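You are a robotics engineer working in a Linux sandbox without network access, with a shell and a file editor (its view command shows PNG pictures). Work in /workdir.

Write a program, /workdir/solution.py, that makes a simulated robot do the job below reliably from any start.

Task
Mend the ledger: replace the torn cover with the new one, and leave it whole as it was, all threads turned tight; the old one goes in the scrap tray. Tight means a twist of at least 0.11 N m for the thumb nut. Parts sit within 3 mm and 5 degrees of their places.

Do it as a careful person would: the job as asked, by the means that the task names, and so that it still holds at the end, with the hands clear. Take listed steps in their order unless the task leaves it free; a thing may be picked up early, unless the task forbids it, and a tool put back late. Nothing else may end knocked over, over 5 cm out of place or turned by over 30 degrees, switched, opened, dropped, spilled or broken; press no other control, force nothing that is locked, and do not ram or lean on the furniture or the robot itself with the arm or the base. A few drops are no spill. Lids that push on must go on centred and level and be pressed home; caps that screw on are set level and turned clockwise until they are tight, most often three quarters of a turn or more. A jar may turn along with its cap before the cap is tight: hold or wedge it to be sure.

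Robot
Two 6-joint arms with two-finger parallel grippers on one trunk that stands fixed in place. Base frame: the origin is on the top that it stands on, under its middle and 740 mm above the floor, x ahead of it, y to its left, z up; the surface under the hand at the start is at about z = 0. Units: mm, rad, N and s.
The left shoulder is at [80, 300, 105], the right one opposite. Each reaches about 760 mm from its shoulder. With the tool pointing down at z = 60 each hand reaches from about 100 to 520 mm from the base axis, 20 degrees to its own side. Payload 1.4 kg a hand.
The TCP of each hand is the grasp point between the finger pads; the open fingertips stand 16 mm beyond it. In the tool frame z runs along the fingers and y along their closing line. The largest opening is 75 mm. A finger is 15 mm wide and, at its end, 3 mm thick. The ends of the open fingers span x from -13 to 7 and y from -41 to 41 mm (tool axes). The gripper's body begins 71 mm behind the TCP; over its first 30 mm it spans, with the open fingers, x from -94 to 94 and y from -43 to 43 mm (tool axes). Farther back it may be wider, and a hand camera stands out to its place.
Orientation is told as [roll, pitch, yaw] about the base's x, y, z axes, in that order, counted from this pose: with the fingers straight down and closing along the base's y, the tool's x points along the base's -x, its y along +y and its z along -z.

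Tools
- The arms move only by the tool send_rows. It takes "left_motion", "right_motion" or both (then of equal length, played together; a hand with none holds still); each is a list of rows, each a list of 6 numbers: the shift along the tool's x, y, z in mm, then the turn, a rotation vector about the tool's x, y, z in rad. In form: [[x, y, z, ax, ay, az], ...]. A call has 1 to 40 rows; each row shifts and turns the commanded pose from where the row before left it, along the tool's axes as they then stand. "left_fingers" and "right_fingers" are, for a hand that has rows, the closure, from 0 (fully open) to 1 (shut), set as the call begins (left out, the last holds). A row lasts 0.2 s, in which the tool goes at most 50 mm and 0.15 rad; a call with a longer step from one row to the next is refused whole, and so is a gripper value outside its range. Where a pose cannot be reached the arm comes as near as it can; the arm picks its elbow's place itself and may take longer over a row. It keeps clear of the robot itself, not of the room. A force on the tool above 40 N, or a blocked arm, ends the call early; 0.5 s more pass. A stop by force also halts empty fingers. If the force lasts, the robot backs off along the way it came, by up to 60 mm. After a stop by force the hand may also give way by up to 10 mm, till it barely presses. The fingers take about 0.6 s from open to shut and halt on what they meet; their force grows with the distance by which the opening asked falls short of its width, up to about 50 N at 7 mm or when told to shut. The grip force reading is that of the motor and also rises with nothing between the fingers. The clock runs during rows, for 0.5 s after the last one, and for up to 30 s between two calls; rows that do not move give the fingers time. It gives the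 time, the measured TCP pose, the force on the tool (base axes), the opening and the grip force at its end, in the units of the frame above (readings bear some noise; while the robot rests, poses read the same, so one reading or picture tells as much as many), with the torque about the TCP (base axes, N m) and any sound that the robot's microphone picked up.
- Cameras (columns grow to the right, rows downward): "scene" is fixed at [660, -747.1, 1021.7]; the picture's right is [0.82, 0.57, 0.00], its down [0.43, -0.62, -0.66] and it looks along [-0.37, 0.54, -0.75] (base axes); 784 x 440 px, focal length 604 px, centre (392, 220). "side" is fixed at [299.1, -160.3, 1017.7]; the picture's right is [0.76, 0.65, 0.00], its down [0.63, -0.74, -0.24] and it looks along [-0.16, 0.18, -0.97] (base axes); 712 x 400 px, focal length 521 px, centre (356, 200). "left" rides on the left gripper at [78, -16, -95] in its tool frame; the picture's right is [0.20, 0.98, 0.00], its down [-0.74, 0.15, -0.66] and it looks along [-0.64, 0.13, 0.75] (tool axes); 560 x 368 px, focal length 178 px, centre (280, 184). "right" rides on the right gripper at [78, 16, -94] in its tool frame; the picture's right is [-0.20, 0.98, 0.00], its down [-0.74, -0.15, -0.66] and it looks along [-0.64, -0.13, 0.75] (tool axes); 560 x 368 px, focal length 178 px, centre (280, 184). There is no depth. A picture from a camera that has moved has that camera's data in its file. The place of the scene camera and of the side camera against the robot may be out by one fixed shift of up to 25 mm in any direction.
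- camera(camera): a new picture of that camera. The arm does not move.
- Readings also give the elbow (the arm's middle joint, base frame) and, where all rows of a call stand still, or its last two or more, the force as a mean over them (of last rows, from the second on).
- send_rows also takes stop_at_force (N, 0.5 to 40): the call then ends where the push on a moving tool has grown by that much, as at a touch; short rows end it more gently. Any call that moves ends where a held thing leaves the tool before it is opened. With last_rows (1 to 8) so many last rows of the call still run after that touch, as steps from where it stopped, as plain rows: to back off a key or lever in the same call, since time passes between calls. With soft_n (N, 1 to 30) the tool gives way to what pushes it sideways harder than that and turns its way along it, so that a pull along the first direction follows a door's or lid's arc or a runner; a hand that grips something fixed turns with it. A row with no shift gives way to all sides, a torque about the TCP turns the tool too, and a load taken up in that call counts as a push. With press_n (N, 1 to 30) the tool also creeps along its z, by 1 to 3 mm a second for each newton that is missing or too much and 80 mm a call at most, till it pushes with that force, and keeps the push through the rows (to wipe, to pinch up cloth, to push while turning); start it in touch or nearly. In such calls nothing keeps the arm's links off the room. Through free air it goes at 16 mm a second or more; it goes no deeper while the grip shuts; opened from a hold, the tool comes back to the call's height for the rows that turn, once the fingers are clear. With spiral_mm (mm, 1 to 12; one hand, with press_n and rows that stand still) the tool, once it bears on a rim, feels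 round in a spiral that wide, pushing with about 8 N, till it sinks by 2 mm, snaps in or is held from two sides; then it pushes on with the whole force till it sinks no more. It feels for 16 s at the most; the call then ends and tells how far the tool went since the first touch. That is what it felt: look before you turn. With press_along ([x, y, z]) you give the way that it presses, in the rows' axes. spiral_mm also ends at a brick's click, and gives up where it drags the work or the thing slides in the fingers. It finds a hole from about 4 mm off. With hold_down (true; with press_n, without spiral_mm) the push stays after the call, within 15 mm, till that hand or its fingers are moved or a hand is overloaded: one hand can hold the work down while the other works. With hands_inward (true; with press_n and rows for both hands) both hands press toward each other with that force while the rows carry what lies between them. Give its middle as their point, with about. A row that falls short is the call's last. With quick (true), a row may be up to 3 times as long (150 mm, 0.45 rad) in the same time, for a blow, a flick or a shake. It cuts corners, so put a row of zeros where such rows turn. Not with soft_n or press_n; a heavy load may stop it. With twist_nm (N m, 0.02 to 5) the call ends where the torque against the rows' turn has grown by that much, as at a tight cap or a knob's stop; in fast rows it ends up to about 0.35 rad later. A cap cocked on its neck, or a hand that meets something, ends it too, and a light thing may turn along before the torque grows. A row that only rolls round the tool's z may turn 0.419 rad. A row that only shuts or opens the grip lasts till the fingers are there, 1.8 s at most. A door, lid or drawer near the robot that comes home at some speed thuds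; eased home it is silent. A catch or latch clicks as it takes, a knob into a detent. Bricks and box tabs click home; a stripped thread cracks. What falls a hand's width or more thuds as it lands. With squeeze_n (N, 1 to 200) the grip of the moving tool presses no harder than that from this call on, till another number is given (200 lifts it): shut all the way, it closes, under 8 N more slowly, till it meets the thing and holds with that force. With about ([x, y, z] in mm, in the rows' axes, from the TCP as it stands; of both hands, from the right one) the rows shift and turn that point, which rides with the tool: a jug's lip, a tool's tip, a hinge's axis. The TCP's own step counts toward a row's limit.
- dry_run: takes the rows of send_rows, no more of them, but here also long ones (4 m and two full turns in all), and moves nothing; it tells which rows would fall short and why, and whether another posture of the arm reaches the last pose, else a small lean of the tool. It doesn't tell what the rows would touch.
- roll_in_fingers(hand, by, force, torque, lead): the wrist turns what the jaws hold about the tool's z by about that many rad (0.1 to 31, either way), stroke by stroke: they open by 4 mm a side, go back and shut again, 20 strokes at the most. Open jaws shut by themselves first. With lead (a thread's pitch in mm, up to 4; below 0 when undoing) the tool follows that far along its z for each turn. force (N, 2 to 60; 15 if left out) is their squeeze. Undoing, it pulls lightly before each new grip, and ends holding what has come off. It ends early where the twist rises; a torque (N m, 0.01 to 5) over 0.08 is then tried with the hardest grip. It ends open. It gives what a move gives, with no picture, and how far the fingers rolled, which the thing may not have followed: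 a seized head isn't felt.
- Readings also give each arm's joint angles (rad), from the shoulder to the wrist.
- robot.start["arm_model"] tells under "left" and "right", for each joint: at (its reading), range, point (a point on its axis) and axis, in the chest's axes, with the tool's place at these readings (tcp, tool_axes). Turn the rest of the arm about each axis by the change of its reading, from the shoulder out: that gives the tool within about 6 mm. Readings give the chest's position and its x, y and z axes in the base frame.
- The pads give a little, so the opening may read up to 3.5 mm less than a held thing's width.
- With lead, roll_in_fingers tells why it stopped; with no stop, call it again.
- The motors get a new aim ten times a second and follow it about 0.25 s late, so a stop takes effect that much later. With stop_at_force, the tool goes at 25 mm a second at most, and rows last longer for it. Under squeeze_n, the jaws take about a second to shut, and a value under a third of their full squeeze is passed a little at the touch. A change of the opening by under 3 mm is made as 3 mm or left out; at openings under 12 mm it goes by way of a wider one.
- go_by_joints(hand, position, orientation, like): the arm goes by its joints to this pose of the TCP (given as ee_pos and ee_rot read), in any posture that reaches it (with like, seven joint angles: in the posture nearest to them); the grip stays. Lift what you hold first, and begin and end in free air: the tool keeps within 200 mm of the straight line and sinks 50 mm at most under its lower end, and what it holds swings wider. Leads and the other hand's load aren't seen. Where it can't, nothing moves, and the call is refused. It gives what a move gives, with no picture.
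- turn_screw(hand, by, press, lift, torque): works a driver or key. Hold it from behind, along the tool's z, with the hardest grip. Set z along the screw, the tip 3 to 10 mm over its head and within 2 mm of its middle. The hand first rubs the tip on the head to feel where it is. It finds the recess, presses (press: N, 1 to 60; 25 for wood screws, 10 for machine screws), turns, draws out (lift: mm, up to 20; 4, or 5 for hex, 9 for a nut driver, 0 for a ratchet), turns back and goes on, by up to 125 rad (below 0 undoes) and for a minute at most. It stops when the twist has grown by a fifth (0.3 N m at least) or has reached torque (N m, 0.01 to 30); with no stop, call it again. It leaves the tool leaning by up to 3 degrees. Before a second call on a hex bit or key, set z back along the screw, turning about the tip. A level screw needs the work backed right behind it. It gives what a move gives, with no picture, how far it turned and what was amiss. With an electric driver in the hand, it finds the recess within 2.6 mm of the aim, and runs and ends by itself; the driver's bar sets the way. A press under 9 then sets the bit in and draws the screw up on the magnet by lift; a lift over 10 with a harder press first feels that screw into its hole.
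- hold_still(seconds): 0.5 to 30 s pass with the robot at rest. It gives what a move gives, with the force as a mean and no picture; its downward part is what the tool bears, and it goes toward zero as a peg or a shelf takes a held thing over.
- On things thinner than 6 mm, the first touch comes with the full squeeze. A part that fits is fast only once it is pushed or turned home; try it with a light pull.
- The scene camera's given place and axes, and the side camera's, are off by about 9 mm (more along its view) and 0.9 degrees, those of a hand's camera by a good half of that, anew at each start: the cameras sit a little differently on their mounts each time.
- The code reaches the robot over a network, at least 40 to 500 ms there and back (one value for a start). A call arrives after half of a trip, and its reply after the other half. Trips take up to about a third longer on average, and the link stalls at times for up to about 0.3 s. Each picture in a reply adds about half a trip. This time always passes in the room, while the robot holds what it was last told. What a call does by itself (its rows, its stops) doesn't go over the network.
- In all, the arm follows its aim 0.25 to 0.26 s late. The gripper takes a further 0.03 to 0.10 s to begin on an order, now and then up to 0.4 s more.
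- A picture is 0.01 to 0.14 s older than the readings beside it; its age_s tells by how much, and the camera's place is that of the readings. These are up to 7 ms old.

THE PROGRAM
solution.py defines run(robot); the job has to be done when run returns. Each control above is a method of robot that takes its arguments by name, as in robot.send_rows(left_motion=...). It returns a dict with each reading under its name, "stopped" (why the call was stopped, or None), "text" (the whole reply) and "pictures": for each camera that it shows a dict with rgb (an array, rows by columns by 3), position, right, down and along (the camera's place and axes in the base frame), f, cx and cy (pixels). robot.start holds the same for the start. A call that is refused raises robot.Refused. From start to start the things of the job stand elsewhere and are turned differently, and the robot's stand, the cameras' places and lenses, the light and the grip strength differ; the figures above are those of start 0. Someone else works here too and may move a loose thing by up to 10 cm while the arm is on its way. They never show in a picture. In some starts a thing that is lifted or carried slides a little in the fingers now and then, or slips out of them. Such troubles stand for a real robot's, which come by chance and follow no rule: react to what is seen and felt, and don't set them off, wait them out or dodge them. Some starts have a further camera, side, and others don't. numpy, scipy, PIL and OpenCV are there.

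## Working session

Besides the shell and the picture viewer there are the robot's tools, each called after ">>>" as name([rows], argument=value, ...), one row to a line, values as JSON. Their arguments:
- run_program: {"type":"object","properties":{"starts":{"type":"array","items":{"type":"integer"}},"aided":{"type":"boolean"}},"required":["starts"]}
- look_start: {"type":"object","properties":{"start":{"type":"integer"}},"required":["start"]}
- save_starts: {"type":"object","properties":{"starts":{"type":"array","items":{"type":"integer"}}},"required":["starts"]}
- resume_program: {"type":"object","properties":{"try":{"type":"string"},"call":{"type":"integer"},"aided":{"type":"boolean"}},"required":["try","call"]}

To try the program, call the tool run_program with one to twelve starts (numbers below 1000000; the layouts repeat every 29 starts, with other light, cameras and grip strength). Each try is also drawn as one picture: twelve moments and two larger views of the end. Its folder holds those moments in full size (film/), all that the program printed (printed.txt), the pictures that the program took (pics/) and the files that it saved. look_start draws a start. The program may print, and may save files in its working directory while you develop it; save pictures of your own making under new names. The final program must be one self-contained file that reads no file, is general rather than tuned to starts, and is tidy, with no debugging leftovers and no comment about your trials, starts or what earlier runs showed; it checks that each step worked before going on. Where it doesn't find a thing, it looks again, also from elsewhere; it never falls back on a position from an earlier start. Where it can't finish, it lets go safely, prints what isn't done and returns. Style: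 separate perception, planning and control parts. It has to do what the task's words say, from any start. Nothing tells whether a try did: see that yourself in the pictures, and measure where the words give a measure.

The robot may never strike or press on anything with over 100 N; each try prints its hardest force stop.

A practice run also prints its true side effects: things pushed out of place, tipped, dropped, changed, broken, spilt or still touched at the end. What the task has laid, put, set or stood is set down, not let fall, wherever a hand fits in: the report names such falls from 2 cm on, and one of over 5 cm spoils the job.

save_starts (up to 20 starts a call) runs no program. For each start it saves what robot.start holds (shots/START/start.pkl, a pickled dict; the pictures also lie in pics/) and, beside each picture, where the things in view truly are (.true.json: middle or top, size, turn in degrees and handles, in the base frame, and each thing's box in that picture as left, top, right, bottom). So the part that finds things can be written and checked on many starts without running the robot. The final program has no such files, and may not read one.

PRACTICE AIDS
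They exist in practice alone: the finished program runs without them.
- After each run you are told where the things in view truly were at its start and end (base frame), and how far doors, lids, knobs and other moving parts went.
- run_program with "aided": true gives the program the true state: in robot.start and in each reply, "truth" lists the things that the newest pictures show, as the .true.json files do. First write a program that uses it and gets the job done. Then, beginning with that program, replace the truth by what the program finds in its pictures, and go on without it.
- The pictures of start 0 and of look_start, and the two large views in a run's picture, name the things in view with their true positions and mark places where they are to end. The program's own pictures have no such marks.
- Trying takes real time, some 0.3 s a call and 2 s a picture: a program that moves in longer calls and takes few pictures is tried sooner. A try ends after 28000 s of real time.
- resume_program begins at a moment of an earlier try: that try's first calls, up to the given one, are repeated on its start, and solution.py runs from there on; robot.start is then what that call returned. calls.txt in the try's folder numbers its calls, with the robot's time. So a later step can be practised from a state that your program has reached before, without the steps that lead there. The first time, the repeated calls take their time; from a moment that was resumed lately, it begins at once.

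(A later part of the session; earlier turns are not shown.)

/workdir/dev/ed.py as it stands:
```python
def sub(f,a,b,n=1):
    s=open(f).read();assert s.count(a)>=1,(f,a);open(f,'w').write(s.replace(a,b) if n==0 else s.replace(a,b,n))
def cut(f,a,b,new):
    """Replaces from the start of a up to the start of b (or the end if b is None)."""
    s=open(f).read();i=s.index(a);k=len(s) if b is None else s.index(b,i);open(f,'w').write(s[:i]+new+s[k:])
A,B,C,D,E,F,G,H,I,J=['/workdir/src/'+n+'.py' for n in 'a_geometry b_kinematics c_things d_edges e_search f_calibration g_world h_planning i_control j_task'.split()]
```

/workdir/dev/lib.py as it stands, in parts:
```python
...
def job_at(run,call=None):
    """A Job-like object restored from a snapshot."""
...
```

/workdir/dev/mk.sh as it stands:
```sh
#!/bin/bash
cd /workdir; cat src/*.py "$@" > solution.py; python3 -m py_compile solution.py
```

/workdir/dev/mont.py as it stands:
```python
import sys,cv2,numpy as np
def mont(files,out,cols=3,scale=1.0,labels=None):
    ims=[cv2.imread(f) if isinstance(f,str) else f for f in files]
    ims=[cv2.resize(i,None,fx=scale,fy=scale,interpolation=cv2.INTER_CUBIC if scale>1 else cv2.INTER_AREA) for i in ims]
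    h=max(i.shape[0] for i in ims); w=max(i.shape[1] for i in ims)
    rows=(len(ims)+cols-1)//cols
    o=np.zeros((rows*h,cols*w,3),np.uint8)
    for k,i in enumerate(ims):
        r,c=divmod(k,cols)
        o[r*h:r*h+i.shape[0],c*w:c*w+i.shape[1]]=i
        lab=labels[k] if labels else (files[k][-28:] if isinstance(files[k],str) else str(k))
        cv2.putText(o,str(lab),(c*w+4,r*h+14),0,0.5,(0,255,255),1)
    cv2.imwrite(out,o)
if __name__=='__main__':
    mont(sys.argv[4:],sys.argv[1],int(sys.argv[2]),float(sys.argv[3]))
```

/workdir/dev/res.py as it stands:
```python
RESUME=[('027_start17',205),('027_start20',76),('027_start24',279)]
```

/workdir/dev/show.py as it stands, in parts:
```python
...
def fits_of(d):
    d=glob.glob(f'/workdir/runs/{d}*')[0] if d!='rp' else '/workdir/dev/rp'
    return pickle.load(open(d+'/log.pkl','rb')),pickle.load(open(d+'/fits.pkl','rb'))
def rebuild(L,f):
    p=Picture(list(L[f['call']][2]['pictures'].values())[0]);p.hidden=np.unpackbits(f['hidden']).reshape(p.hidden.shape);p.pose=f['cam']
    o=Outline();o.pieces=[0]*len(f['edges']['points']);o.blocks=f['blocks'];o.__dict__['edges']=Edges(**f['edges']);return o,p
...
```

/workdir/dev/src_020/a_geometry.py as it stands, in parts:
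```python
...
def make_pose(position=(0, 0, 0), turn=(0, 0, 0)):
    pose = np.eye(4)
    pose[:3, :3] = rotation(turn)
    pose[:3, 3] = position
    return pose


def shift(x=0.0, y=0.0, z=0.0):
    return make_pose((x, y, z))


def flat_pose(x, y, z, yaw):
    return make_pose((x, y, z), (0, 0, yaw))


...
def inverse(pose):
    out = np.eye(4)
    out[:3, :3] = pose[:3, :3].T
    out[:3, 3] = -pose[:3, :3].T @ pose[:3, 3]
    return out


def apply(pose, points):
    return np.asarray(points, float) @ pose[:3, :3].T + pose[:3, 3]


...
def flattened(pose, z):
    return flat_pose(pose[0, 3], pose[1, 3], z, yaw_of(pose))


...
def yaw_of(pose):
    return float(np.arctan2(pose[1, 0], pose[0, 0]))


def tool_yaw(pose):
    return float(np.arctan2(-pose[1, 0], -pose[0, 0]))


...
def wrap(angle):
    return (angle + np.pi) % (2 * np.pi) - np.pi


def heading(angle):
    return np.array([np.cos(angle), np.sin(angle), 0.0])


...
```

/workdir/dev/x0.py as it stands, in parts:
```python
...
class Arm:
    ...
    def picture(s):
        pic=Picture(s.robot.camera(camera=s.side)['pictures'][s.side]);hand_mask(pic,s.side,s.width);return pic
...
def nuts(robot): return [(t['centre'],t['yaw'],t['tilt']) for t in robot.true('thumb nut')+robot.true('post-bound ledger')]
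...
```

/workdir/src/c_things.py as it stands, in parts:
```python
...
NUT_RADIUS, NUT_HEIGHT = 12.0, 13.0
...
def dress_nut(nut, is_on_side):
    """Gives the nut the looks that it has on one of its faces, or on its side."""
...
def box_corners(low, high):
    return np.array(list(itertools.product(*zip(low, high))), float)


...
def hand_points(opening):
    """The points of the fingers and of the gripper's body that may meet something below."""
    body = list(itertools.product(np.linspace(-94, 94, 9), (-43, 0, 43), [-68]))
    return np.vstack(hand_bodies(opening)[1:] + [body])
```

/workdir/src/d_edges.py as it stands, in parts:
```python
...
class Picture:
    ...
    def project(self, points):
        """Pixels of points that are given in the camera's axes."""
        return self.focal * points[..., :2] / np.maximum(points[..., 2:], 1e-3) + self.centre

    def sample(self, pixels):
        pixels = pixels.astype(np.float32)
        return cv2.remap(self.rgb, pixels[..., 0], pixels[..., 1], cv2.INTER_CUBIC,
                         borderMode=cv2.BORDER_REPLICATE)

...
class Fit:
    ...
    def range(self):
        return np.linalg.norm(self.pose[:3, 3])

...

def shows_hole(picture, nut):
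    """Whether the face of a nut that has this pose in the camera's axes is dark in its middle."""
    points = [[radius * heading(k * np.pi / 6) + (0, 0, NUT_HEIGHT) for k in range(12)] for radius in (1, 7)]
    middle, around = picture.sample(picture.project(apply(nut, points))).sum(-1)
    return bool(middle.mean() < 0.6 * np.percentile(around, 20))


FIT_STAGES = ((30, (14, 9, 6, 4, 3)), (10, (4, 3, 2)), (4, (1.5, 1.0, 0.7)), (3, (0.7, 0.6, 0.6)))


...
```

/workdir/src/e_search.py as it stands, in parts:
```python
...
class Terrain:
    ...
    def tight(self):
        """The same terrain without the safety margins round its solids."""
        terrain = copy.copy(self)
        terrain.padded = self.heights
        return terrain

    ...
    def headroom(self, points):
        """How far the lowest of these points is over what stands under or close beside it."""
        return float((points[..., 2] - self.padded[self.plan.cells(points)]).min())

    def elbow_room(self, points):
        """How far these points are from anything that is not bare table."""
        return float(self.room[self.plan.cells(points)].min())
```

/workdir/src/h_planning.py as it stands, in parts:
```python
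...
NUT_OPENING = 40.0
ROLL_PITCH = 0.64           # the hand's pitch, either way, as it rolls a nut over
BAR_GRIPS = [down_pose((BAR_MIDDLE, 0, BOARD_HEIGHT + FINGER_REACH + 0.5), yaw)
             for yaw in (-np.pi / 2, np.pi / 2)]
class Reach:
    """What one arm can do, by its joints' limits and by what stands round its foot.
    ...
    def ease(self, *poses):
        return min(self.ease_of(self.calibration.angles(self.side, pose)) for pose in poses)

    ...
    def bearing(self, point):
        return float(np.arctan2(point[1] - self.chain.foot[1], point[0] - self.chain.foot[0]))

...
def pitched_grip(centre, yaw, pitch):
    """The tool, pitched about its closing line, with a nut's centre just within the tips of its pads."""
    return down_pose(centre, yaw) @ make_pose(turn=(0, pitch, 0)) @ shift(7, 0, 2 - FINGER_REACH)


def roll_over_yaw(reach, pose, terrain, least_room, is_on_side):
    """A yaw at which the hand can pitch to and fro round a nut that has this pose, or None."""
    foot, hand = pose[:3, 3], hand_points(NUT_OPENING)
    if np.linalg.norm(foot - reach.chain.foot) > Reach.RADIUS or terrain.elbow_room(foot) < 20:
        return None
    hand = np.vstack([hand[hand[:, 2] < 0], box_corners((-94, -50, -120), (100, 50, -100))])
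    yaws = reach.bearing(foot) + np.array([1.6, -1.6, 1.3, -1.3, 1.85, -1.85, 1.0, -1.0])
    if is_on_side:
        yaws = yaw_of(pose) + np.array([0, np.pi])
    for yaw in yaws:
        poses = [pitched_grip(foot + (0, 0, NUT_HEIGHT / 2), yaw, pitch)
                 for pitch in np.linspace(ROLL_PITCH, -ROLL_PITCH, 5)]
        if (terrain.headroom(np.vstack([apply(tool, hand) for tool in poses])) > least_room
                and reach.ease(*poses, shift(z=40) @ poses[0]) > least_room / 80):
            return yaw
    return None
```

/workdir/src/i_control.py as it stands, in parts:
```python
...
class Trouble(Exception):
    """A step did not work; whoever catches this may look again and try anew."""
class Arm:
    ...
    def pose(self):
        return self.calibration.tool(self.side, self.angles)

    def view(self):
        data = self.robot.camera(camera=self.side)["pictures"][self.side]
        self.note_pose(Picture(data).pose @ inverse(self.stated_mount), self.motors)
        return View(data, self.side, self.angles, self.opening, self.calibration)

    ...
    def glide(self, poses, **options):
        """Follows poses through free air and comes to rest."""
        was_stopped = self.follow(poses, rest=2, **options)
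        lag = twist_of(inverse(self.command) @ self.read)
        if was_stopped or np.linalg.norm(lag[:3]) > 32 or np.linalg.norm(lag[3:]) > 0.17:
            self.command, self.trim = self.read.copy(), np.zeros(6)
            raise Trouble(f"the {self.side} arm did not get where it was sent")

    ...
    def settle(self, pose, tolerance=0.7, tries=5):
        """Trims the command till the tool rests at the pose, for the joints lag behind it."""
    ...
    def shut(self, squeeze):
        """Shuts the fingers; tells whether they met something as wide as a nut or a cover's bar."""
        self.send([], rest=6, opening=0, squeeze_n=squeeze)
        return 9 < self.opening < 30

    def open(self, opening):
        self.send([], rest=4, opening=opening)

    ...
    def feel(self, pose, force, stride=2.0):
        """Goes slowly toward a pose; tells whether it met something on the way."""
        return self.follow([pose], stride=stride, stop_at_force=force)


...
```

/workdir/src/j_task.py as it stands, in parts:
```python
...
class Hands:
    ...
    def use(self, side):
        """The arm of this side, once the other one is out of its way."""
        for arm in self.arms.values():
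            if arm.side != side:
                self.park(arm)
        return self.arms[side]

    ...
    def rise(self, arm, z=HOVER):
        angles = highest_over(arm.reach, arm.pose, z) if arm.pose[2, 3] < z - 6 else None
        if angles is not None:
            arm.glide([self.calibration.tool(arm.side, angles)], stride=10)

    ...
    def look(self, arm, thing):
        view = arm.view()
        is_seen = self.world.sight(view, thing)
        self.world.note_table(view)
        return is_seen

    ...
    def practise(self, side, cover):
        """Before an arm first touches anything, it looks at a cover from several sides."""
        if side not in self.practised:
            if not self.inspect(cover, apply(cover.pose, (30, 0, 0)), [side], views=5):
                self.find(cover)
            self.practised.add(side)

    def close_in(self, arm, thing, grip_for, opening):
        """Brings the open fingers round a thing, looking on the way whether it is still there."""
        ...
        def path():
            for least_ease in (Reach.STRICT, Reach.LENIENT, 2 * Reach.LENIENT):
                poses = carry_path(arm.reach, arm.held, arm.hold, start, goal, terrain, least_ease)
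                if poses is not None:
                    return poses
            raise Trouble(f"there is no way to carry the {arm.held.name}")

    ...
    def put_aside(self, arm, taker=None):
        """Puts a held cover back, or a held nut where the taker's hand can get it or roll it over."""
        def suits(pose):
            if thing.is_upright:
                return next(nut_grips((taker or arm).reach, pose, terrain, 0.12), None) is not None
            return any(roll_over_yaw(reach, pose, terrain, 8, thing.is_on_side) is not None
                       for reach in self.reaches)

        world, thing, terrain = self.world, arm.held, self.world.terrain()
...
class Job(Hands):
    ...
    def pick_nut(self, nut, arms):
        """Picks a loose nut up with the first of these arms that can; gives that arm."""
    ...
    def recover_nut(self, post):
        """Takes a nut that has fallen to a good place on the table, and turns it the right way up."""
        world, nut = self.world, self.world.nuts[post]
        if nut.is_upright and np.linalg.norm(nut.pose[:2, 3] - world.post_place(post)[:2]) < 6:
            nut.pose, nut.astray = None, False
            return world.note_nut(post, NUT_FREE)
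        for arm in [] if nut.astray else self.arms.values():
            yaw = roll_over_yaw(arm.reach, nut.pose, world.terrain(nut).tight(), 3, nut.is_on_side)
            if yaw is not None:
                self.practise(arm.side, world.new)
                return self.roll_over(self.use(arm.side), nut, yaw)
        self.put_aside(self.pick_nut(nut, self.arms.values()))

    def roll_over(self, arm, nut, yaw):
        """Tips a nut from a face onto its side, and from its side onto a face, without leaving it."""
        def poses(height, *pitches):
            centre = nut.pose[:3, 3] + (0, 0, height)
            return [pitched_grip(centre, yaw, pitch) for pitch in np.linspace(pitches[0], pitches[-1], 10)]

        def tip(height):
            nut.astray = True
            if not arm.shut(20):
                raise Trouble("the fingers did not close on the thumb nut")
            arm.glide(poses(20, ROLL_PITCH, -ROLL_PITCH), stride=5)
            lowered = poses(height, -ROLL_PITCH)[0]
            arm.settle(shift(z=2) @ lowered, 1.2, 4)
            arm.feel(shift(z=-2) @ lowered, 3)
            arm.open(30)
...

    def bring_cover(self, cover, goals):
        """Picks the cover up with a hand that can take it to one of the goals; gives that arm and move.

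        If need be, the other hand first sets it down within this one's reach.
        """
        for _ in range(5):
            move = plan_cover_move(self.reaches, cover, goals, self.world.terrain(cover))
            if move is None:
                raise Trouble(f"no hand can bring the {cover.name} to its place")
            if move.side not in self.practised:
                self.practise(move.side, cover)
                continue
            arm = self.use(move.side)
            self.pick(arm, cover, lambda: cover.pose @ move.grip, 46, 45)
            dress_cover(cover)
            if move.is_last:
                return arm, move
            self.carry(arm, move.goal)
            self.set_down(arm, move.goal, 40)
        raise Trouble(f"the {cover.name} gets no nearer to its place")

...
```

```bash
cd /workdir; cat > /tmp/e4.py <<'EOF'
import sys;sys.path.insert(0,'dev')
from ed import *
sub(H,'''ROLL_PITCH = 0.64           # the hand's pitch, either way, as it rolls a nut over
''','''TIP_FROM_FACE, TIP_FROM_SIDE = 1.25, 0.8    # so far a nut is turned before it falls on by itself
''')
cut(H,'def roll_over_yaw(',None,'''def plan_tipping(reach, pose, is_on_side, terrain, least_room):
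    """The hand's yaw and its first and last pitch to tip a nut that has this pose; or None.

    A nut that stands on a face is tipped onto its side; one on its side, onto its hole.
    """
    foot, hand = pose[:3, 3], hand_points(NUT_OPENING)
    if np.linalg.norm(foot - reach.chain.foot) > Reach.RADIUS or terrain.elbow_room(foot) < 20:
        return None
    hand = np.vstack([hand[hand[:, 2] < 0], box_corners((-94, -50, -120), (100, 50, -100))])
    if is_on_side:
        centre, middles = foot + (0, 0, NUT_RADIUS), (0, -0.15, 0.15, -0.3)
        ways = [(yaw_of(pose), TIP_FROM_SIDE), (yaw_of(pose) + np.pi, -TIP_FROM_SIDE)]
    else:
        centre, middles = foot + (0, 0, NUT_HEIGHT / 2), (0, 0.06, -0.06)
        ways = [(reach.bearing(foot) + roll, -TIP_FROM_FACE)
                for roll in sorted(np.linspace(-1.6, 1.6, 17), key=lambda roll: abs(abs(roll) - 1.3))]
    for middle, (yaw, turn) in itertools.product(middles, ways):
        pitches = middle + turn * np.linspace(-0.5, 0.5, 5)
        poses = [pitched_grip(centre, yaw, pitch) for pitch in pitches]
        if (terrain.headroom(np.vstack([apply(tool, hand) for tool in poses])) > least_room
                and reach.ease(*poses, shift(z=26) @ poses[0]) > least_room / 100):
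            return yaw, pitches[0], pitches[-1]
    return None
''')
sub(J,'''            return any(roll_over_yaw(reach, pose, terrain, 8, thing.is_on_side) is not None
                       for reach in self.reaches)
''','''            return any(plan_tipping(reach, pose, thing.is_on_side, terrain, 5) for reach in self.reaches)
''')
cut(J,'        for arm in [] if nut.astray else self.arms.values():','    def bring_cover','''        for arm in [] if nut.astray else self.arms.values():
            if plan_tipping(arm.reach, nut.pose, nut.is_on_side, world.terrain(nut).tight(), 2):
                self.practise(arm.side, world.new)
                return self.tip_nut(self.use(arm.side), nut)
        self.put_aside(self.pick_nut(nut, self.arms.values()))

    def tip_nut(self, arm, nut):
        """Turns a nut between the fingers' tips till it falls onto its side, or from there onto its hole."""
        def tipping():
            plan = plan_tipping(arm.reach, nut.pose, nut.is_on_side, terrain, 0)
            if plan is None:
                raise Trouble("there is no room to turn the thumb nut over")
            return plan

        def grip():
            return pitched_grip(nut.pose[:3, 3] + (0, 0, middle), *tipping()[:2])

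        terrain = self.world.terrain(nut).tight()
        middle, tilted_middle = (NUT_RADIUS, 13.0) if nut.is_on_side else (NUT_HEIGHT / 2, 13.6)
        self.close_in(arm, nut, grip, NUT_OPENING)
''')
EOF
echo
```

```text
(no output)
```

```bash
cd /workdir; python3 - <<'EOF'
s=open('/tmp/e4.py').read()
s=s[:s.index("cut(J,'        for arm in [] if nut.astray")]
s+='''
cut(J,'        for arm in [] if nut.astray else self.arms.values():','    def bring_cover',"""        for arm in [] if nut.astray else self.arms.values():
            tipping = plan_tipping(arm.reach, nut.pose, nut.is_on_side, world.terrain(nut).tight(), 2)
            if tipping is not None:
                self.practise(arm.side, world.new)
                return self.tip_nut(self.use(arm.side), nut, *tipping)
        self.put_aside(self.pick_nut(nut, self.arms.values()))

    def tip_nut(self, arm, nut, yaw, first_pitch, last_pitch):
        \\"\\"\\"Turns a nut in the fingers' tips till it falls onto its side, or from there onto its hole.\\"\\"\\"
        def grip(height, pitch):
            return pitched_grip(nut.pose[:3, 3] + (0, 0, height), yaw, pitch)

        way = yaw if last_pitch > first_pitch else yaw + np.pi
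        middle = NUT_RADIUS if nut.is_on_side else NUT_HEIGHT / 2
        self.close_in(arm, nut, lambda: grip(middle, first_pitch), NUT_OPENING)
        if nut.is_on_side and heading(way) @ nut.pose[:3, 0] < 0:
            raise Trouble("the thumb nut has its hole on the other side")
        nut.astray = True
        if not arm.shut(20):
            raise Trouble("the fingers did not close on the thumb nut")
        arm.glide([grip(20, pitch) for pitch in np.linspace(first_pitch, last_pitch, 10)], stride=5)
        arm.settle(grip(NUT_RADIUS + 3.5, last_pitch), 1.2, 4)
        arm.feel(grip(NUT_RADIUS - 1, last_pitch), 3)
        arm.open(30)
        arm.trim = np.zeros(6)
        arm.glide([grip(45, pitch) for pitch in np.linspace(last_pitch, 0, 6)], stride=8, opening=NUT_OPENING)
        nut.pose, nut.astray = flattened(nut.pose, nut.level) @ flat_pose(0, 0, 0, way - yaw_of(nut.pose)) @ shift(5), False
        dress_nut(nut, not nut.is_on_side)
        self.rise(arm)
        if not self.look(arm, nut):
            nut.astray = True
            raise Trouble("the thumb nut did not fall as it should")

""")
cut(J,'        hold = inverse(arm.pose) @ thing.pose\\n','        elif not thing.astray:',"""        if thing in self.world.nuts and not thing.is_on_side:
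            thing.pose = flat_pose(*thing.pose[:3, 3], tool_yaw(arm.pose))
        hold = inverse(arm.pose) @ thing.pose
        if thing in self.world.nuts:
            hold[1, 3] = 0
""")
cut(G,'            if fit is not None:\\n                nut.is_upright','        vars(nut).update',"""            if fit is not None:
                nut.is_upright = not (is_on_side or shows_hole(view, fit.pose))
                if is_on_side and self.is_turned_round(view, nut, fit):
                    fit.pose = fit.pose @ flat_pose(0, 0, 0, np.pi)
                return fit
""")
sub(G,'    def fit(self, view',"""    def is_turned_round(self, view, nut, fit):
        \\"\\"\\"Whether the x of a lying nut's fit points away from its hole: as seen, or else as known.\\"\\"\\"
        centre = fit.pose @ shift(z=NUT_RADIUS)
        eye = inverse(centre)[:3, 3]
        if abs(eye[0]) < 0.35 * np.linalg.norm(eye):
            return nut.pose is not None and (view.pose @ centre)[:3, 0] @ nut.pose[:3, 0] < 0
        facing_up = centre @ make_pose(turn=(0, np.sign(eye[0]) * np.pi / 2, 0)) @ shift(z=-NUT_HEIGHT / 2)
        return shows_hole(view, facing_up) != (eye[0] > 0)

    def fit(self, view""")
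sub(C,'# a nut that lies with its axis along its x','# a nut that lies with its hole toward its x')
'''
open('/tmp/e4.py','w').write(s)
EOF
python3 /tmp/e4.py; cd dev; cat > q20.py <<'EOF'
from lib import *
def one(a):
    run,call=a;j=job_at(run,call);w=j.world;T=w.terrain(w.nuts[1]);out=f'{run} {call}\n'
    out+='    '+''.join('%4d'%y for y in range(460,-441,-30))+'\n';n1=0
    for x in range(80,481,20):
        s='%4d'%x
        for y in range(460,-441,-30):
            room=T.elbow_room(np.array([x,y,0.]))
            if room<28: s+='   #';continue
            c=''.join(r.side[0].upper() for r in j.reaches if plan_tipping(r,flat_pose(x,y,0,0),False,T,5))
            n=sum(any(plan_tipping(r,flat_pose(x,y,0,a),True,T,5) for r in j.reaches) for a in np.arange(6)*np.pi/6)
            s+='%4s'%(c+str(n))
        out+=s+'\n'
    return out
if __name__=='__main__':
    from multiprocessing import Pool
    with Pool(2) as Q:
        for o in Q.imap(one,[('027_start20',76),('027_start17',205)]): print(o)
EOF
time python3 q20.py
cat > q22.py <<'EOF'
from show import *
for run in('027_start20','029_start20','030_start20'):
    L,F=fits_of(run);j=job_at(run);w=j.world;nut=w.nuts[0];nut.pose=None;s=''
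    for f in F:
        if len(f['edges']['points'])==46 and f['share']>.85 and f['matched']>=18:
            o,p=rebuild(L,f);fit=Fit(f['pose'],0,0,0,0);c=f['pose']@shift(z=12);e=inverse(c)[:3,3]
            t=w.is_turned_round(p,nut,fit);s+=' %d:%.0f(%.2f,%.0f)'%(f['call'],np.degrees(wrap(yaw_of(p.pose@f['pose'])+t*np.pi)),abs(e[0])/np.linalg.norm(e),np.linalg.norm(e))
    print(run,s)
EOF
python3 q22.py
```

```text
027_start20 76
     460 430 400 370 340 310 280 250 220 190 160 130 100  70  40  10 -20 -50 -80-110-140-170-200-230-260-290-320-350-380-410-440
  80   #   #   #   #   #   #   #   #   #   #   1   0   1   0   0   0   0   0   0   2   2   1   #   #   #   #   #   #   #   #   #
 100   #   #   #   #   #   #   #   #   #   #   1   2   1   2   2   1   0   0   1   3   2   0   #   #   #   #   #   #   #   #   0
 120   #   #   #   #   #   #   #   #   #   #   1   2   1   2   2   1   1   2   2   3   2   0   #   #   #   #   #   #   #   #   0
 140   #   #   0   0   0   0   0   0   0   0   0   3   0   #   #   #   #   #   #   2  R4   1   #   #   #   #   0   0   0   0   0
 160   #   #   #   #   #   #   #   #   #   #   2   1   #   #   #   #   #   #   #   2  R5   4   #   #   #   #   #   0   0   0   0
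 180   #   #   #   #   #   #   #   #   #   #   2   #   #   #   #   #   #   #   #   1  R6   4   #   #   #   #   #   #   #   0   0
 200   #   #   #   #   #   #   #   #   #   #   1   #   #   #   #   #   #   #   #   1  R6   #   #   #   #   #   #   #   #   0   #
 220   #   #   #   #   #   #   #   #   #   #   1   2   #   #   #   #   #   #   #   2   6   #   #   #   #   #   #   #   #   #   #
 240   #   #   #   #   #   #   #   #   #   #   0   3   #   #   #   #   #   #   #   1   6   #   #   #   #   #   #   #   #   #   #
 260   #   #   #   #   #   #   #   #   #   #   0   2   #   #   #   #   #   #   #   2   #   #   #   #   #   #   #   #   #   #   #
 280   #   #   #   #   #   #   #   #   #   #   0   3   #   #   #   #   #   #   #   2   #   #   #   #   #   #   #   #   #   #   #
 300   #   #   #   #   #   #   #   #   #   #   0   3   #   #   #   #   #   #   #   2   #   #   #   #   #   #   #   #   #   #   #
 320   #   #   #   #   #   #   #   #   #   #   0   2   #   #   #   #   #   #   #   2   #   #   #   #   #   #   #   #   #   #   #
 340   #   #   #   #   #   #   #   #   #   #   0   2   #   #   #   #   #   #   #   #   #   #   #   #   #   #   #   0   #   #   #
 360   #   #   #   #   #   #   #   #   #   #   0   2   #   #   #   #   #   #   #   2   #   #   #   #   #   #   #   0   #   #   #
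 380   #   #   #   #   #   #   #   #   #   #   0   1   #   #   #   #   #   #   #   2   6   #   #   #   #   #   #   1   0   #   #
 400   #   #   #   #   #   #   #   #   #   #   0   1   #   #   #   #   #   #   #   2   5   5   #   #   #   #   #   1   0   0   #
 420   #   #   #   #   #   #   #   #   #   #   0   2   0   0   0   2   1   1   2   3   4   5   6  R6   #   #  R3   2   0   0   0
 440   #   #   #   #   #   #   #   #   #   #   0   1   1   1   1   1   1   2   2   3   3   4  R5  R6  R6  R4   4   2   2   0   0
 460   #   #   #   #   #   #   #   #   #   #   0   2   1   1   0   0   1   1   2   3   3   4  R4  R4  R6  R4  R4   3   2   1   0
 480   #   #  L2  L1   1   1   1   1  L1  L2   2   1   1   0   0   0   0   1   2   2   3  R4  R4  R5  R6  R4   #   #   #   #   #

027_start17 205
     460 430 400 370 340 310 280 250 220 190 160 130 100  70  40  10 -20 -50 -80-110-140-170-200-230-260-290-320-350-380-410-440
  80   #   #   #   #   #   #   #   #   #   #   1   #   #   #   #   #   #   0   0   1   0   0   #   #   #   #   #   #   #   #   0
 100   #   #   #   #   #   #   #   #   #   #   1   #   #   #   #   #   #   #   #   #   #   1   #   #   #   #   #   #   #   #   0
 120   #   #   #   #   #   #   #   #   #   #   1   #   #   #   #   #   #   #   #   #   #   1   #   #   #   #   #   #   #   #   0
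 140   #   #   #   #   #   0   0   0   0   0   0   #   #   #   #   #   #   #   #   #   #   0   0   0   0   0   0   0   0   0   2
 160   #   #   #   #   #   #   #   #   #   #   #   #   #   #   #   #   #   #   #   #   #   1  R2   0   0   0   0   0   0  R3  R2
 180   #   #   #   #   #   #   #   #   #   #   #   #   #   #   #   #   #   #   #   #   #  R4  R4   1   0   0   0   0  R2  R3  R2
 200   #   #   #   #   #   #   #   #   #   #   #   #   #   #   #   #   #   #   #   #   #  R5  R4   3  R2  R1  R2  R2  R3  R3  R2
 220   #   #   #   #   #   #   #   #   #   #   #   #   #   #   #   #   #   #   #   #   #  R6  R5   4  R4  R3  R3  R3  R3  R3  R2
 240   #   #   #   #   #   #   #   #   #   #   #   #   #   #   #   #   #   #   #   #   3   6  R6  R5  R4  R4  R5  R5  R4  R2  R1
 260   #   #   #   #   #   #   #   #   #   #   #   #   #   #   #   #   #   #   #   #   3   6   6  R6  R6  R6  R5  R6  R3  R2   0
 280   #   #   #   #   #   #   #   #   #   #   #   #   #   #   #   #   #   #   #   #   4   6   6  R6  R6  R6  R6  R5  R4  R2   0
 300   #   #   #   #   #   #   #   #   #   #   #   #   #   #   #   #   #   #   #   #   4   6   6   6  R6  R6  R6  R5  R4  R2   0
 320   #   #   #   #   #   #   #   #   #   #   #   #   #   #   #   #   #   #   #   #   4   6   6   6  R6  R6  R6  R5   4   2   0
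 340   #   #   #   #   #   #   #   #   #   #   #   #   #   #   #   #   #   #   #   #   5   6   6  R6  R6  R6  R6   5   4   2   0
 360   #   #   #   #   #   #   #   #   #   #   #   #   #   #   0   0   #   #   #   #   5   6   6  R6  R6  R6  R6  R5   4   2   0
 380   #   #   #   #   #   #   #   #   #   #   #   #   #   #   3   2   1   1   2   3   4   5   5  R6  R6  R6  R6  R5   4   2   1
 400   #   #   #   #   #   #   #   #   #   #   #   #   #   #   3   3   4   3   3   4   4   5  R5  R6  R6  R6  R6  R6   4   3   1
 420   #   #   #   #   #   #   #   #   #   #   #   #   #   #   2   3   1   2   3   4   4  R5  R5  R6  R6  R6  R6  R6   5   3   2
 440   #   #   #   #   0   #   #   #   #   #   #   #   #   #   1   0   1   2   2   4  R4  R5  R5  R6  R6  R6  R6  R6   5   4   2
 460   #   #   #   #   #   #   #   #   #   #   #   #   #  L1   1   0   0   1  R2  R2  R3  R5  R5  R6  R6  R6  R6  R6  R5   3   0
 480   #   #   #   #   #   1   1   1   1   1   1   0   0   1   0   0   0   0   1  R2  R2  R3  R3  R5  R5  R5  R5  R5  R3   1   1

027_start20 
029_start20  6:88(0.37,199) 6:88(0.36,199) 6:90(0.36,199) 9:91(0.49,142) 15:90(0.10,216) 18:92(0.51,145) 24:92(0.11,217) 27:92(0.50,144) 27:92(0.50,143) 27:92(0.50,144) 27:93(0.50,143) 33:88(0.10,212) 36:91(0.49,148) 43:92(0.10,219) 46:91(0.50,141) 46:91(0.50,142) 46:91(0.50,141) 46:-88(0.50,141) 52:91(0.10,218) 55:92(0.51,142) 61:91(0.10,215) 64:92(0.50,146) 64:91(0.50,146) 64:92(0.50,146) 64:92(0.50,146) 89:-48(0.19,218) 92:131(0.51,140)
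030_start20  6:89(0.36,197) 6:89(0.36,198) 6:90(0.36,198) 9:-89(0.49,143) 9:91(0.49,143) 9:-89(0.49,143) 9:-88(0.49,143) 25:179(0.41,174) 31:177(0.10,275) 37:177(0.10,276) 43:177(0.09,276) 49:175(0.12,275) 58:177(0.21,274) 61:178(0.12,280)
real	1m3.227s
user	1m39.107s
sys	0m0.251s
```

```bash
cd /workdir/dev; cat > q22.py <<'EOF'
from show import *
import os
def ratios(p,nut):
    pts=[[r*heading(k*np.pi/6)+(0,0,NUT_HEIGHT) for k in range(12)] for r in (1,7,.5,2,3.2,8)]
    s=p.sample(p.project(apply(nut,pts))).sum(-1)
    return s[0].mean()/np.percentile(s[1],20),np.sort(s[2:5].ravel())[:4].mean()/np.percentile(s[5],20)
for run in('029_start20','030_start20'):
    L,F=fits_of(run);s=''
    for f in F:
        if len(f['edges']['points'])==46 and f['share']>.85 and f['matched']>=18:
            o,p=rebuild(L,f);c=f['pose']@shift(z=12);e=inverse(c)[:3,3]
            if abs(e[0])<.35*np.linalg.norm(e): continue
            s+=' %d:%.2f/%.2f'%(f['call'],*ratios(p,c@make_pose(turn=(0,np.sign(e[0])*np.pi/2,0))@shift(z=-6.5)))
    print(run,s)
R=[]
for run in [os.path.basename(d) for d in sorted(glob.glob('/workdir/runs/02[3-7]_start*'))]:
    if not os.path.exists(f'/workdir/runs/{run}/fits.pkl'): continue
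    L,F=fits_of(run);calls={int(l.split()[0]):'HOLE' in l for l in open(f'/workdir/runs/{run}/trace.txt') if 'thumb nut True' in l}
    for c,h in calls.items():
        f=max([f for f in F if f['call']==c],key=lambda f:f['matched']*f['share']**2);o,p=rebuild(L,f);r=ratios(p,f['pose']);R.append((h,*r))
        if h or r[1]<.75: print(run,c,h,np.round(r,2),'%.0f'%np.linalg.norm(f['pose'][:3,3]))
R=np.array(R);print(len(R),np.percentile(R[R[:,0]==0],[0,1,10,50],axis=0))
EOF
time python3 q22.py
```

```text
029_start20  6:1.08/1.03 6:1.08/1.03 6:1.08/1.02 9:0.44/0.04 18:0.53/0.10 27:0.28/0.02 27:0.27/0.02 27:0.28/0.02 27:0.30/0.02 36:0.35/0.08 46:0.58/0.13 46:0.57/0.12 46:0.58/0.13 46:0.60/0.13 55:0.15/-0.01 64:0.30/0.08 64:0.29/0.07 64:0.30/0.07 64:0.31/0.08 92:0.19/-0.01
030_start20  6:1.06/1.03 6:1.06/1.03 6:1.06/1.03 9:0.60/0.11 9:0.59/0.11 9:0.61/0.11 9:0.63/0.12 25:0.65/0.43
023_start6 131 False [0.18 0.16] 202
023_start6 133 False [0.22 0.15] 161
023_start6 135 False [0.15 0.09] 146
023_start6 148 False [0.27 0.17] 188
023_start6 360 False [0.19 0.15] 158
023_start6 367 False [0.17 0.06] 266
023_start6 370 False [0.32 0.2 ] 155
023_start6 372 False [0.17 0.14] 140
023_start6 451 False [0.24 0.22] 187
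023_start6 459 False [0.33 0.26] 203
023_start6 462 False [0.27 0.19] 159
023_start6 464 False [0.15 0.1 ] 143
023_start6 534 False [0.24 0.19] 191
023_start6 542 False [0.28 0.22] 204
023_start6 545 False [0.24 0.19] 160
023_start6 547 False [0.2  0.16] 143
023_start6 621 False [0.2  0.12] 188
023_start6 629 False [0.27 0.22] 202
023_start6 632 False [0.21 0.15] 158
023_start6 634 False [0.22 0.17] 143
023_start6 716 False [0.21 0.18] 190
023_start6 724 False [0.35 0.25] 203
023_start6 727 False [0.21 0.19] 159
023_start6 729 False [0.23 0.13] 143
023_start6 809 False [0.26 0.16] 188
023_start6 817 False [0.24 0.2 ] 204
023_start6 820 False [0.32 0.24] 160
023_start6 822 False [0.15 0.09] 142
023_start6 893 False [0.18 0.14] 190
026_start6 4 True [0.25 0.13] 156
026_start6 6 True [0.12 0.1 ] 139
026_start6 22 True [0.32 0.23] 193
026_start6 26 True [0.25 0.19] 155
026_start6 28 True [0.2  0.17] 140
026_start6 49 True [0.33 0.24] 187
026_start6 53 True [0.22 0.14] 155
026_start6 55 True [0.08 0.06] 138
026_start6 70 True [0.34 0.2 ] 192
026_start6 74 True [0.19 0.14] 154
026_start6 76 True [0.18 0.08] 139
026_start6 90 True [0.27 0.18] 194
026_start6 94 True [0.17 0.15] 153
026_start6 96 True [0.18 0.14] 140
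026_start6 113 True [0.34 0.15] 249
026_start6 116 True [0.17 0.11] 179
026_start6 119 True [0.2  0.14] 149
026_start6 125 True [0.3  0.22] 198
026_start6 128 True [0.21 0.17] 159
026_start6 131 True [0.25 0.16] 141
026_start6 146 True [0.26 0.2 ] 192
026_start6 150 True [0.16 0.1 ] 154
026_start6 152 True [0.18 0.14] 138
026_start6 171 True [0.3  0.19] 191
026_start6 175 True [0.25 0.16] 156
026_start6 177 True [0.21 0.1 ] 139
026_start6 192 True [0.36 0.23] 189
026_start6 196 True [0.29 0.25] 168
026_start6 198 True [0.37 0.31] 149
217 [[0.   0.15 0.06]
 [0.   0.15 0.09]
 [0.   0.24 0.19]
 [0.   1.09 1.03]]
real	0m2.598s
user	0m1.382s
sys	0m1.204s
```

```bash
cd /workdir; cat > /tmp/e5.py <<'EOF'
import sys;sys.path.insert(0,'dev')
from ed import *
cut(D,'def shows_hole(','FIT_STAGES','''def shows_hole(picture, nut):
    """Whether the top face of a nut that has this pose in the camera's axes is dark near its middle."""
    points = [[radius * heading(k * np.pi / 6) + (0, 0, NUT_HEIGHT) for k in range(12)]
              for radius in (0.5, 2, 3.2, 8)]
    *middle, around = picture.sample(picture.project(apply(nut, points))).sum(-1)
    return bool(np.percentile(middle, 5) < 0.65 * np.percentile(around, 20))


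''')
EOF
python3 /tmp/e5.py; dev/mk.sh dev/debug.py dev/res.py; grep -n "def tip_nut" -A28 src/j_task.py | head -5
```

```text
298:    def tip_nut(self, arm, nut, yaw, first_pitch, last_pitch):
299-        """Turns a nut in the fingers' tips till it falls onto its side, or from there onto its hole."""
300-        def grip(height, pitch):
301-            return pitched_grip(nut.pose[:3, 3] + (0, 0, height), yaw, pitch)
302-
```

>>> resume_program(try="027_start20", call=76, aided=true)

```text
start 20: the program ran to its end; ended at 1037 s after 303 calls; force stops 0; side effects: none; picture: runs/031_start20/film.png
truly, at the start (base frame, mm): post-bound ledger middle [279.0, 6.0, 23.0], turned 91.0 degrees; new cover middle [280.0, -255.0, 6.0], turned 116.0 degrees; thumb nut middle [349.0, 76.0, 46.0], turned 91.0 degrees; thumb nut middle [209.0, 75.0, 46.0], turned 91.0 degrees; torn cover middle [279.0, 6.0, 33.0], turned 91.0 degrees; scrap top [305.0, 295.0, 4.0], turned 90.0 degrees; scrap tray middle [305.0, 295.0, 14.0], turned 90.0 degrees; pocket volume middle [305.0, -434.0, 62.0], turned 90.0 degrees; pocket volume middle [305.0, -488.0, 62.0], turned 90.0 degrees; sorting stand middle [305.0, -515.0, 19.0], turned 90.0 degrees; pocket volume middle [305.0, -542.0, 62.0], turned -90.0 degrees; pocket volume middle [305.0, -596.0, 62.0], turned 90.0 degrees
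truly, at the end (base frame, mm): post-bound ledger middle [278.0, 5.0, 23.0], turned 91.0 degrees; new cover middle [277.0, 5.0, 33.0], turned 91.0 degrees; thumb nut middle [346.0, 76.0, 46.0], turned -156.0 degrees; thumb nut middle [206.0, 73.0, 46.0], turned -12.0 degrees; torn cover middle [303.0, 291.0, 10.0], turned 90.0 degrees; scrap top [305.0, 295.0, 4.0], turned 90.0 degrees; pocket volume middle [305.0, -434.0, 62.0], turned 90.0 degrees; pocket volume middle [305.0, -488.0, 62.0], turned 90.0 degrees; scrap tray middle [305.0, 295.0, 14.0], turned 90.0 degrees; pocket volume middle [305.0, -542.0, 62.0], turned -90.0 degrees; sorting stand middle [305.0, -515.0, 19.0], turned 90.0 degrees; pocket volume middle [305.0, -596.0, 62.0], turned 90.0 degrees; teak book case middle [285.0, -760.0, 40.0], turned 90.0 degrees
('027_start20', 76)
no hand can take the thumb nut
The ledger is mended.
calls 304 sim 1037 real 789 troubles 1
```

```bash
cd /workdir; cut -c1-200 runs/031_start20/trace.txt | sed -n 10,60p; grep -n -A14 "== put_nut_on" runs/031_start20/trace.txt | head -0; grep -E "twist|comes_up|held thumb" runs/031_start20/trace.txt | cut -c1-260 | tail -14
```

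```text
  4 sight l thumb nut False   0/0.00 0/0.00 
  6 sight l thumb nut True SIDE (194.1 134.1 0.4 y88.3 t0.0) 0/0.00 14/0.54 19/0.73 25/0.96 25/0.96 24/0.96 14/0.54 <348 76 39 y91 t0> <193 135 -4 y-178 t90>
  6 == recover_nut t=240 0
  6 == pick_nut t=240 thumb nut
  6 == close_in t=240 left thumb nut
  7   send l {'opening': 40.0} (196.1 133.3 82.7 y-91.5 t0.1) lag [-0.6 1.1 -0.8 | 0.0 0.1 -0.1] F [ 0.44 -0.57  0.9 ] M [0.01 0.03 0.02] w 38.9 
  9 sight l thumb nut True SIDE (194.7 135.3 -0.1 y91.1 t0.0) 23/0.96 <348 76 39 y91 t0> <193 135 -4 y-178 t90>
 11   settled [-0.3 -0.1 0.7 | -0.0 0.0 0.2]
 13   send l {'opening': 0} (194.3 135.4 15.3 y-91.9 t0.0) lag [-0.1 -0.3 -0.4 | -0.2 -0.2 0.2] F [ 0.18 -0.95  1.19] M [0. 0. 0.] w 23.2 
 13 == put_aside t=255 left
 13 == carry t=255 left
 15 held thumb nut None <348 76 39 y91 t0> <192 134 7 y-180 t90>
 15   settled [-0.6 -0.3 -0.3 | 0.2 0.3 -0.0]
 17 held thumb nut None <348 76 39 y91 t0> <190 139 6 y-105 t90>
 17 == set_down t=262 left 42
 18   settled [0.2 -0.0 -1.0 | -0.1 0.0 -0.1]
 19   send l {'stop_at_force': 4} (189.2 140.5 15.5 y-16.2 t0.1) lag [0.2 0.0 -0.1 | -0.2 0.0 0.4] F [ 0.3 -0.2 -0.4] M [-0.01 -0.01  0.02] w 23.2 STOP row 6 (left hand): the force on the tool changed
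 20   send l {'opening': 42} (189.2 140.4 15.4 y-16.0 t0.1) lag [0.2 -0.1 -0.0 | -0.2 0.0 0.1] F [ 0.31 -0.39 -0.28] M [-0.02  0.02  0.01] w 42.1 
 22 sight l thumb nut True SIDE (187.4 143.9 0.0 y166.4 t0.0) 26/1.00 <348 76 39 y91 t0> <189 143 -5 y-107 t86>
 22 STEP recover_nut at call 98
 22 == recover_nut t=270 0
 22 == tip_nut t=270 left thumb nut
 22 == close_in t=270 left thumb nut
 22   reset [1.0 1.1 1.7 | -0.1 0.2 0.4]
 24   send l {'opening': 40.0} (186.9 143.8 81.3 y-13.4 t22.4) lag [-0.2 0.5 0.5 | -0.2 -0.3 -0.2] F [-1.81  0.77 -0.82] M [0.01 0.02 0.01] w 39.1 
 26 sight l thumb nut True SIDE (189.3 142.6 0.0 y166.6 t0.0) 25/0.96 <348 76 39 y91 t0> <189 143 -5 y-107 t86>
 29   settled [-0.5 -0.6 0.2 | 0.1 -0.2 0.1]
 31   send l {'opening': 0} (188.4 142.0 27.1 y-13.8 t23.0) lag [0.6 -0.7 -1.3 | -0.2 -0.2 0.1] F [ 0.08 -0.28  0.58] M [ 0.   -0.04 -0.02] w 22.9 
 33   settled [0.4 -0.4 -0.3 | -0.0 -0.1 -0.0]
 34   send l {'stop_at_force': 3} (177.0 145.3 22.2 y-13.5 t23.2) lag [0.9 0.6 -1.2 | 0.2 0.5 0.0] F [0.3 0.8 0.8] M [ 0.06  0.08 -0.01] w 22.9 
 35   send l {'opening': 30} (177.3 145.0 21.8 y-13.5 t23.3) lag [0.9 0.3 -0.6 | 0.3 0.4 0.0] F [0.32 0.13 0.01] M [-0.01  0.03  0.01] w 29.9 
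 36   send l {'opening': 40.0} (182.0 144.1 59.3 y-13.6 t0.2) lag [0.5 0.2 -0.2 | -0.2 -0.1 -0.0] F [-2.06  1.01 -1.03] M [-0.03 -0.05 -0.03] w 39.8 
 38 sight l thumb nut True  (178.2 141.0 0.0 y166.4 t0.0) 23/1.00 <348 76 39 y91 t0> <178 141 0 y-110 t0>
 38 STEP take_nut_off at call 114
 38 == take_nut_off t=294 1
 38 == reach_round_nut t=294 1
 38 == close_in t=294 left torn cover
 39   send l {'opening': 40.0} (347.8 74.2 84.0 y41.5 t0.3) lag [-0.1 1.5 -0.7 | 0.2 0.1 0.4] F [-2.04  0.82 -0.82] M [-0.01  0.   -0.02] w 39.8 
 40 sight l torn cover True  (278.3 4.4 27.0 y90.1 t0.0) 106/0.97 <279 6 27 y91 t0>
 42 sight l torn cover True  (278.0 4.6 27.0 y90.0 t0.0) 98/0.95 <279 6 27 y91 t0>
 46   settled [0.1 -0.3 1.2 | -0.3 0.1 0.1]
 48 sight l torn cover True  (277.4 4.3 27.0 y89.9 t0.0) 96/0.95 <279 6 27 y91 t0>
 48 nut on post 38.4 exp 39.0 <348 76 39 y91 t0> <178 141 0 y-110 t0>
 50   send l {'opening': 0} (347.8 73.9 58.5 y75.7 t0.6) lag [-1.3 -0.4 1.4 | -0.4 -0.5 0.6] F [0.8 0.5 0.2] M [-0.11 -0.27 -0.02] w 22.7 
 52   send l {'opening': 0, 'twist_nm': 0.11} (347.5 73.3 60.7 y75.9 t0.1) lag [-0.7 -0.2 -0.1 | -0.1 -0.1 0.4] F [ 2.6 -0.8  2.2] M [ 0.06  0.05 -0.05] w 22.7 
 54 sight l torn cover True  (276.9 4.3 27.0 y89.9 t0.0) 96/0.94 <279 6 27 y91 t0>
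 54 nut on post 39.6 exp 40.3 <348 76 40 y-172 t0> <178 141 0 y-110 t0>
 56   send l {'opening': 0, 'twist_nm': 0.11} (347.6 73.9 58.7 y76.2 t0.4) lag [-1.3 -0.7 1.3 | -0.3 -0.4 0.2] F [ 4.  -1.2  0.2] M [0.1  0.19 0.01] w 23.0 
 58   send l {'opening': 0, 'twist_nm': 0.11} (347.0 73.1 58.6 y76.2 t0.4) lag [-0.4 -0.4 1.7 | -0.3 -0.4 0.2] F [2.1 0.1 1.9] M [ 0.02  0.02 -0.03] w 22.8 
 60   send l {'opening': 0, 'twist_nm': 0.11} (347.6 73.5 61.1 y76.5 t0.4) lag [-1.0 -0.8 0.0 | -0.1 -0.5 -0.1] F [ 2.3 -0.6  3.1] M [ 0.01 -0.03 -0.08] w 22.7 
 62 sight l torn cover True  (277.0 4.6 27.0 y89.8 t0.0) 99/0.96 <279 5 27 y91 t0>
243 held thumb nut [-0.1 -0.2 -0.2 | 0.0 -0.5 -0.0] <347 75 52 y-144 t1> <208 73 39 y-12 t0>
254   send l {'opening': 0, 'twist_nm': 0.11} (349.0 74.2 59.4 y-152.1 t0.4) lag [0.6 -0.4 -1.5 | 0.5 -0.1 -0.6] F [ 0.5 -0.1  1.6] M [-0.14 -0.09 -0.01] w 22.8 
257 comes_up False (348.3 73.5 59.0 y-152.1 t0.2) [ 0.8 -0.6  0.8] <348 76 44 y-15 t0> <208 74 39 y-12 t0>
259   send l {'opening': 0, 'twist_nm': 0.11} (349.0 74.6 60.3 y-135.0 t0.4) lag [1.2 -0.1 1.1 | 0.5 -0.0 -0.5] F [ 1.4 -0.5  1.1] M [0.06 0.09 0.04] w 23.0 
261   send l {'opening': 0, 'twist_nm': 0.11} (349.1 74.2 60.8 y-134.9 t0.1) lag [1.0 0.3 0.7 | 0.1 -0.1 -0.6] F [ 2.1 -0.8  0.6] M [0.09 0.11 0.01] w 23.0 
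265   send l {'opening': 0, 'twist_nm': 0.11} (348.4 74.1 59.3 y-134.9 t0.2) lag [0.6 0.1 1.5 | 0.3 -0.0 -0.6] F [ 1.6 -0.5  0.3] M [0.1  0.1  0.01] w 22.8 
267   send l {'opening': 0, 'twist_nm': 0.11} (348.2 74.2 59.5 y-134.9 t0.3) lag [0.5 -0.2 1.2 | 0.4 -0.1 -0.6] F [ 3.5 -1.9  1.8] M [0.09 0.14 0.04] w 22.8 
269   send l {'opening': 0, 'twist_nm': 0.11} (348.4 74.6 59.1 y-135.0 t0.2) lag [0.9 -0.3 1.0 | 0.3 -0.2 -0.5] F [1.7 0.1 0.4] M [-0.01  0.    0.02] w 22.7 
273   send l {'opening': 0, 'twist_nm': 0.11} (347.9 74.8 58.2 y-134.9 t0.4) lag [0.9 -0.2 1.3 | 0.4 -0.2 -0.7] F [-0.5 -0.2 -0.5] M [-0.16 -0.13  0.01] w 22.8 
275   send l {'opening': 0, 'twist_nm': 0.11} (347.7 74.6 57.7 y-135.3 t0.2) lag [0.6 -0.2 1.9 | 0.3 -0.1 -0.2] F [ 1.5 -1.9  1.4] M [0.1  0.15 0.02] w 22.9 
277   send l {'opening': 0, 'twist_nm': 0.11} (348.1 75.1 59.1 y-135.1 t0.4) lag [1.3 -0.3 0.9 | 0.5 0.0 -0.4] F [0.3 0.1 0.6] M [-0.15 -0.13  0.03] w 23.0 
281   send l {'opening': 0, 'twist_nm': 0.11} (348.2 74.5 59.2 y-135.0 t0.4) lag [0.7 0.5 0.4 | 0.5 -0.2 -0.5] F [ 0.7 -1.4  1.5] M [-0.13 -0.06  0.03] w 23.0 
283   send l {'opening': 0, 'twist_nm': 0.11} (347.4 74.7 58.7 y36.4 t0.3) lag [0.0 0.0 0.0 | 0.0 0.0 0.0] F [ 2.5 -0.3  0.6] M [ 0.05  0.1  -0.14] w 22.7 STOP row 13 (left hand): the torque grew by the amount asked; the com
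291 twist 0.2 [0.01, 0.0, 0.03, 0.02, -0.14, -0.11, 0.02, 0.08, 0.18, 0.18, 0.22, 0.21, 0.24] 0.02 h 39.00 <346 76 39 y-156 t0> <206 73 39 y-12 t0> <278 5 0 y91 t0>
```

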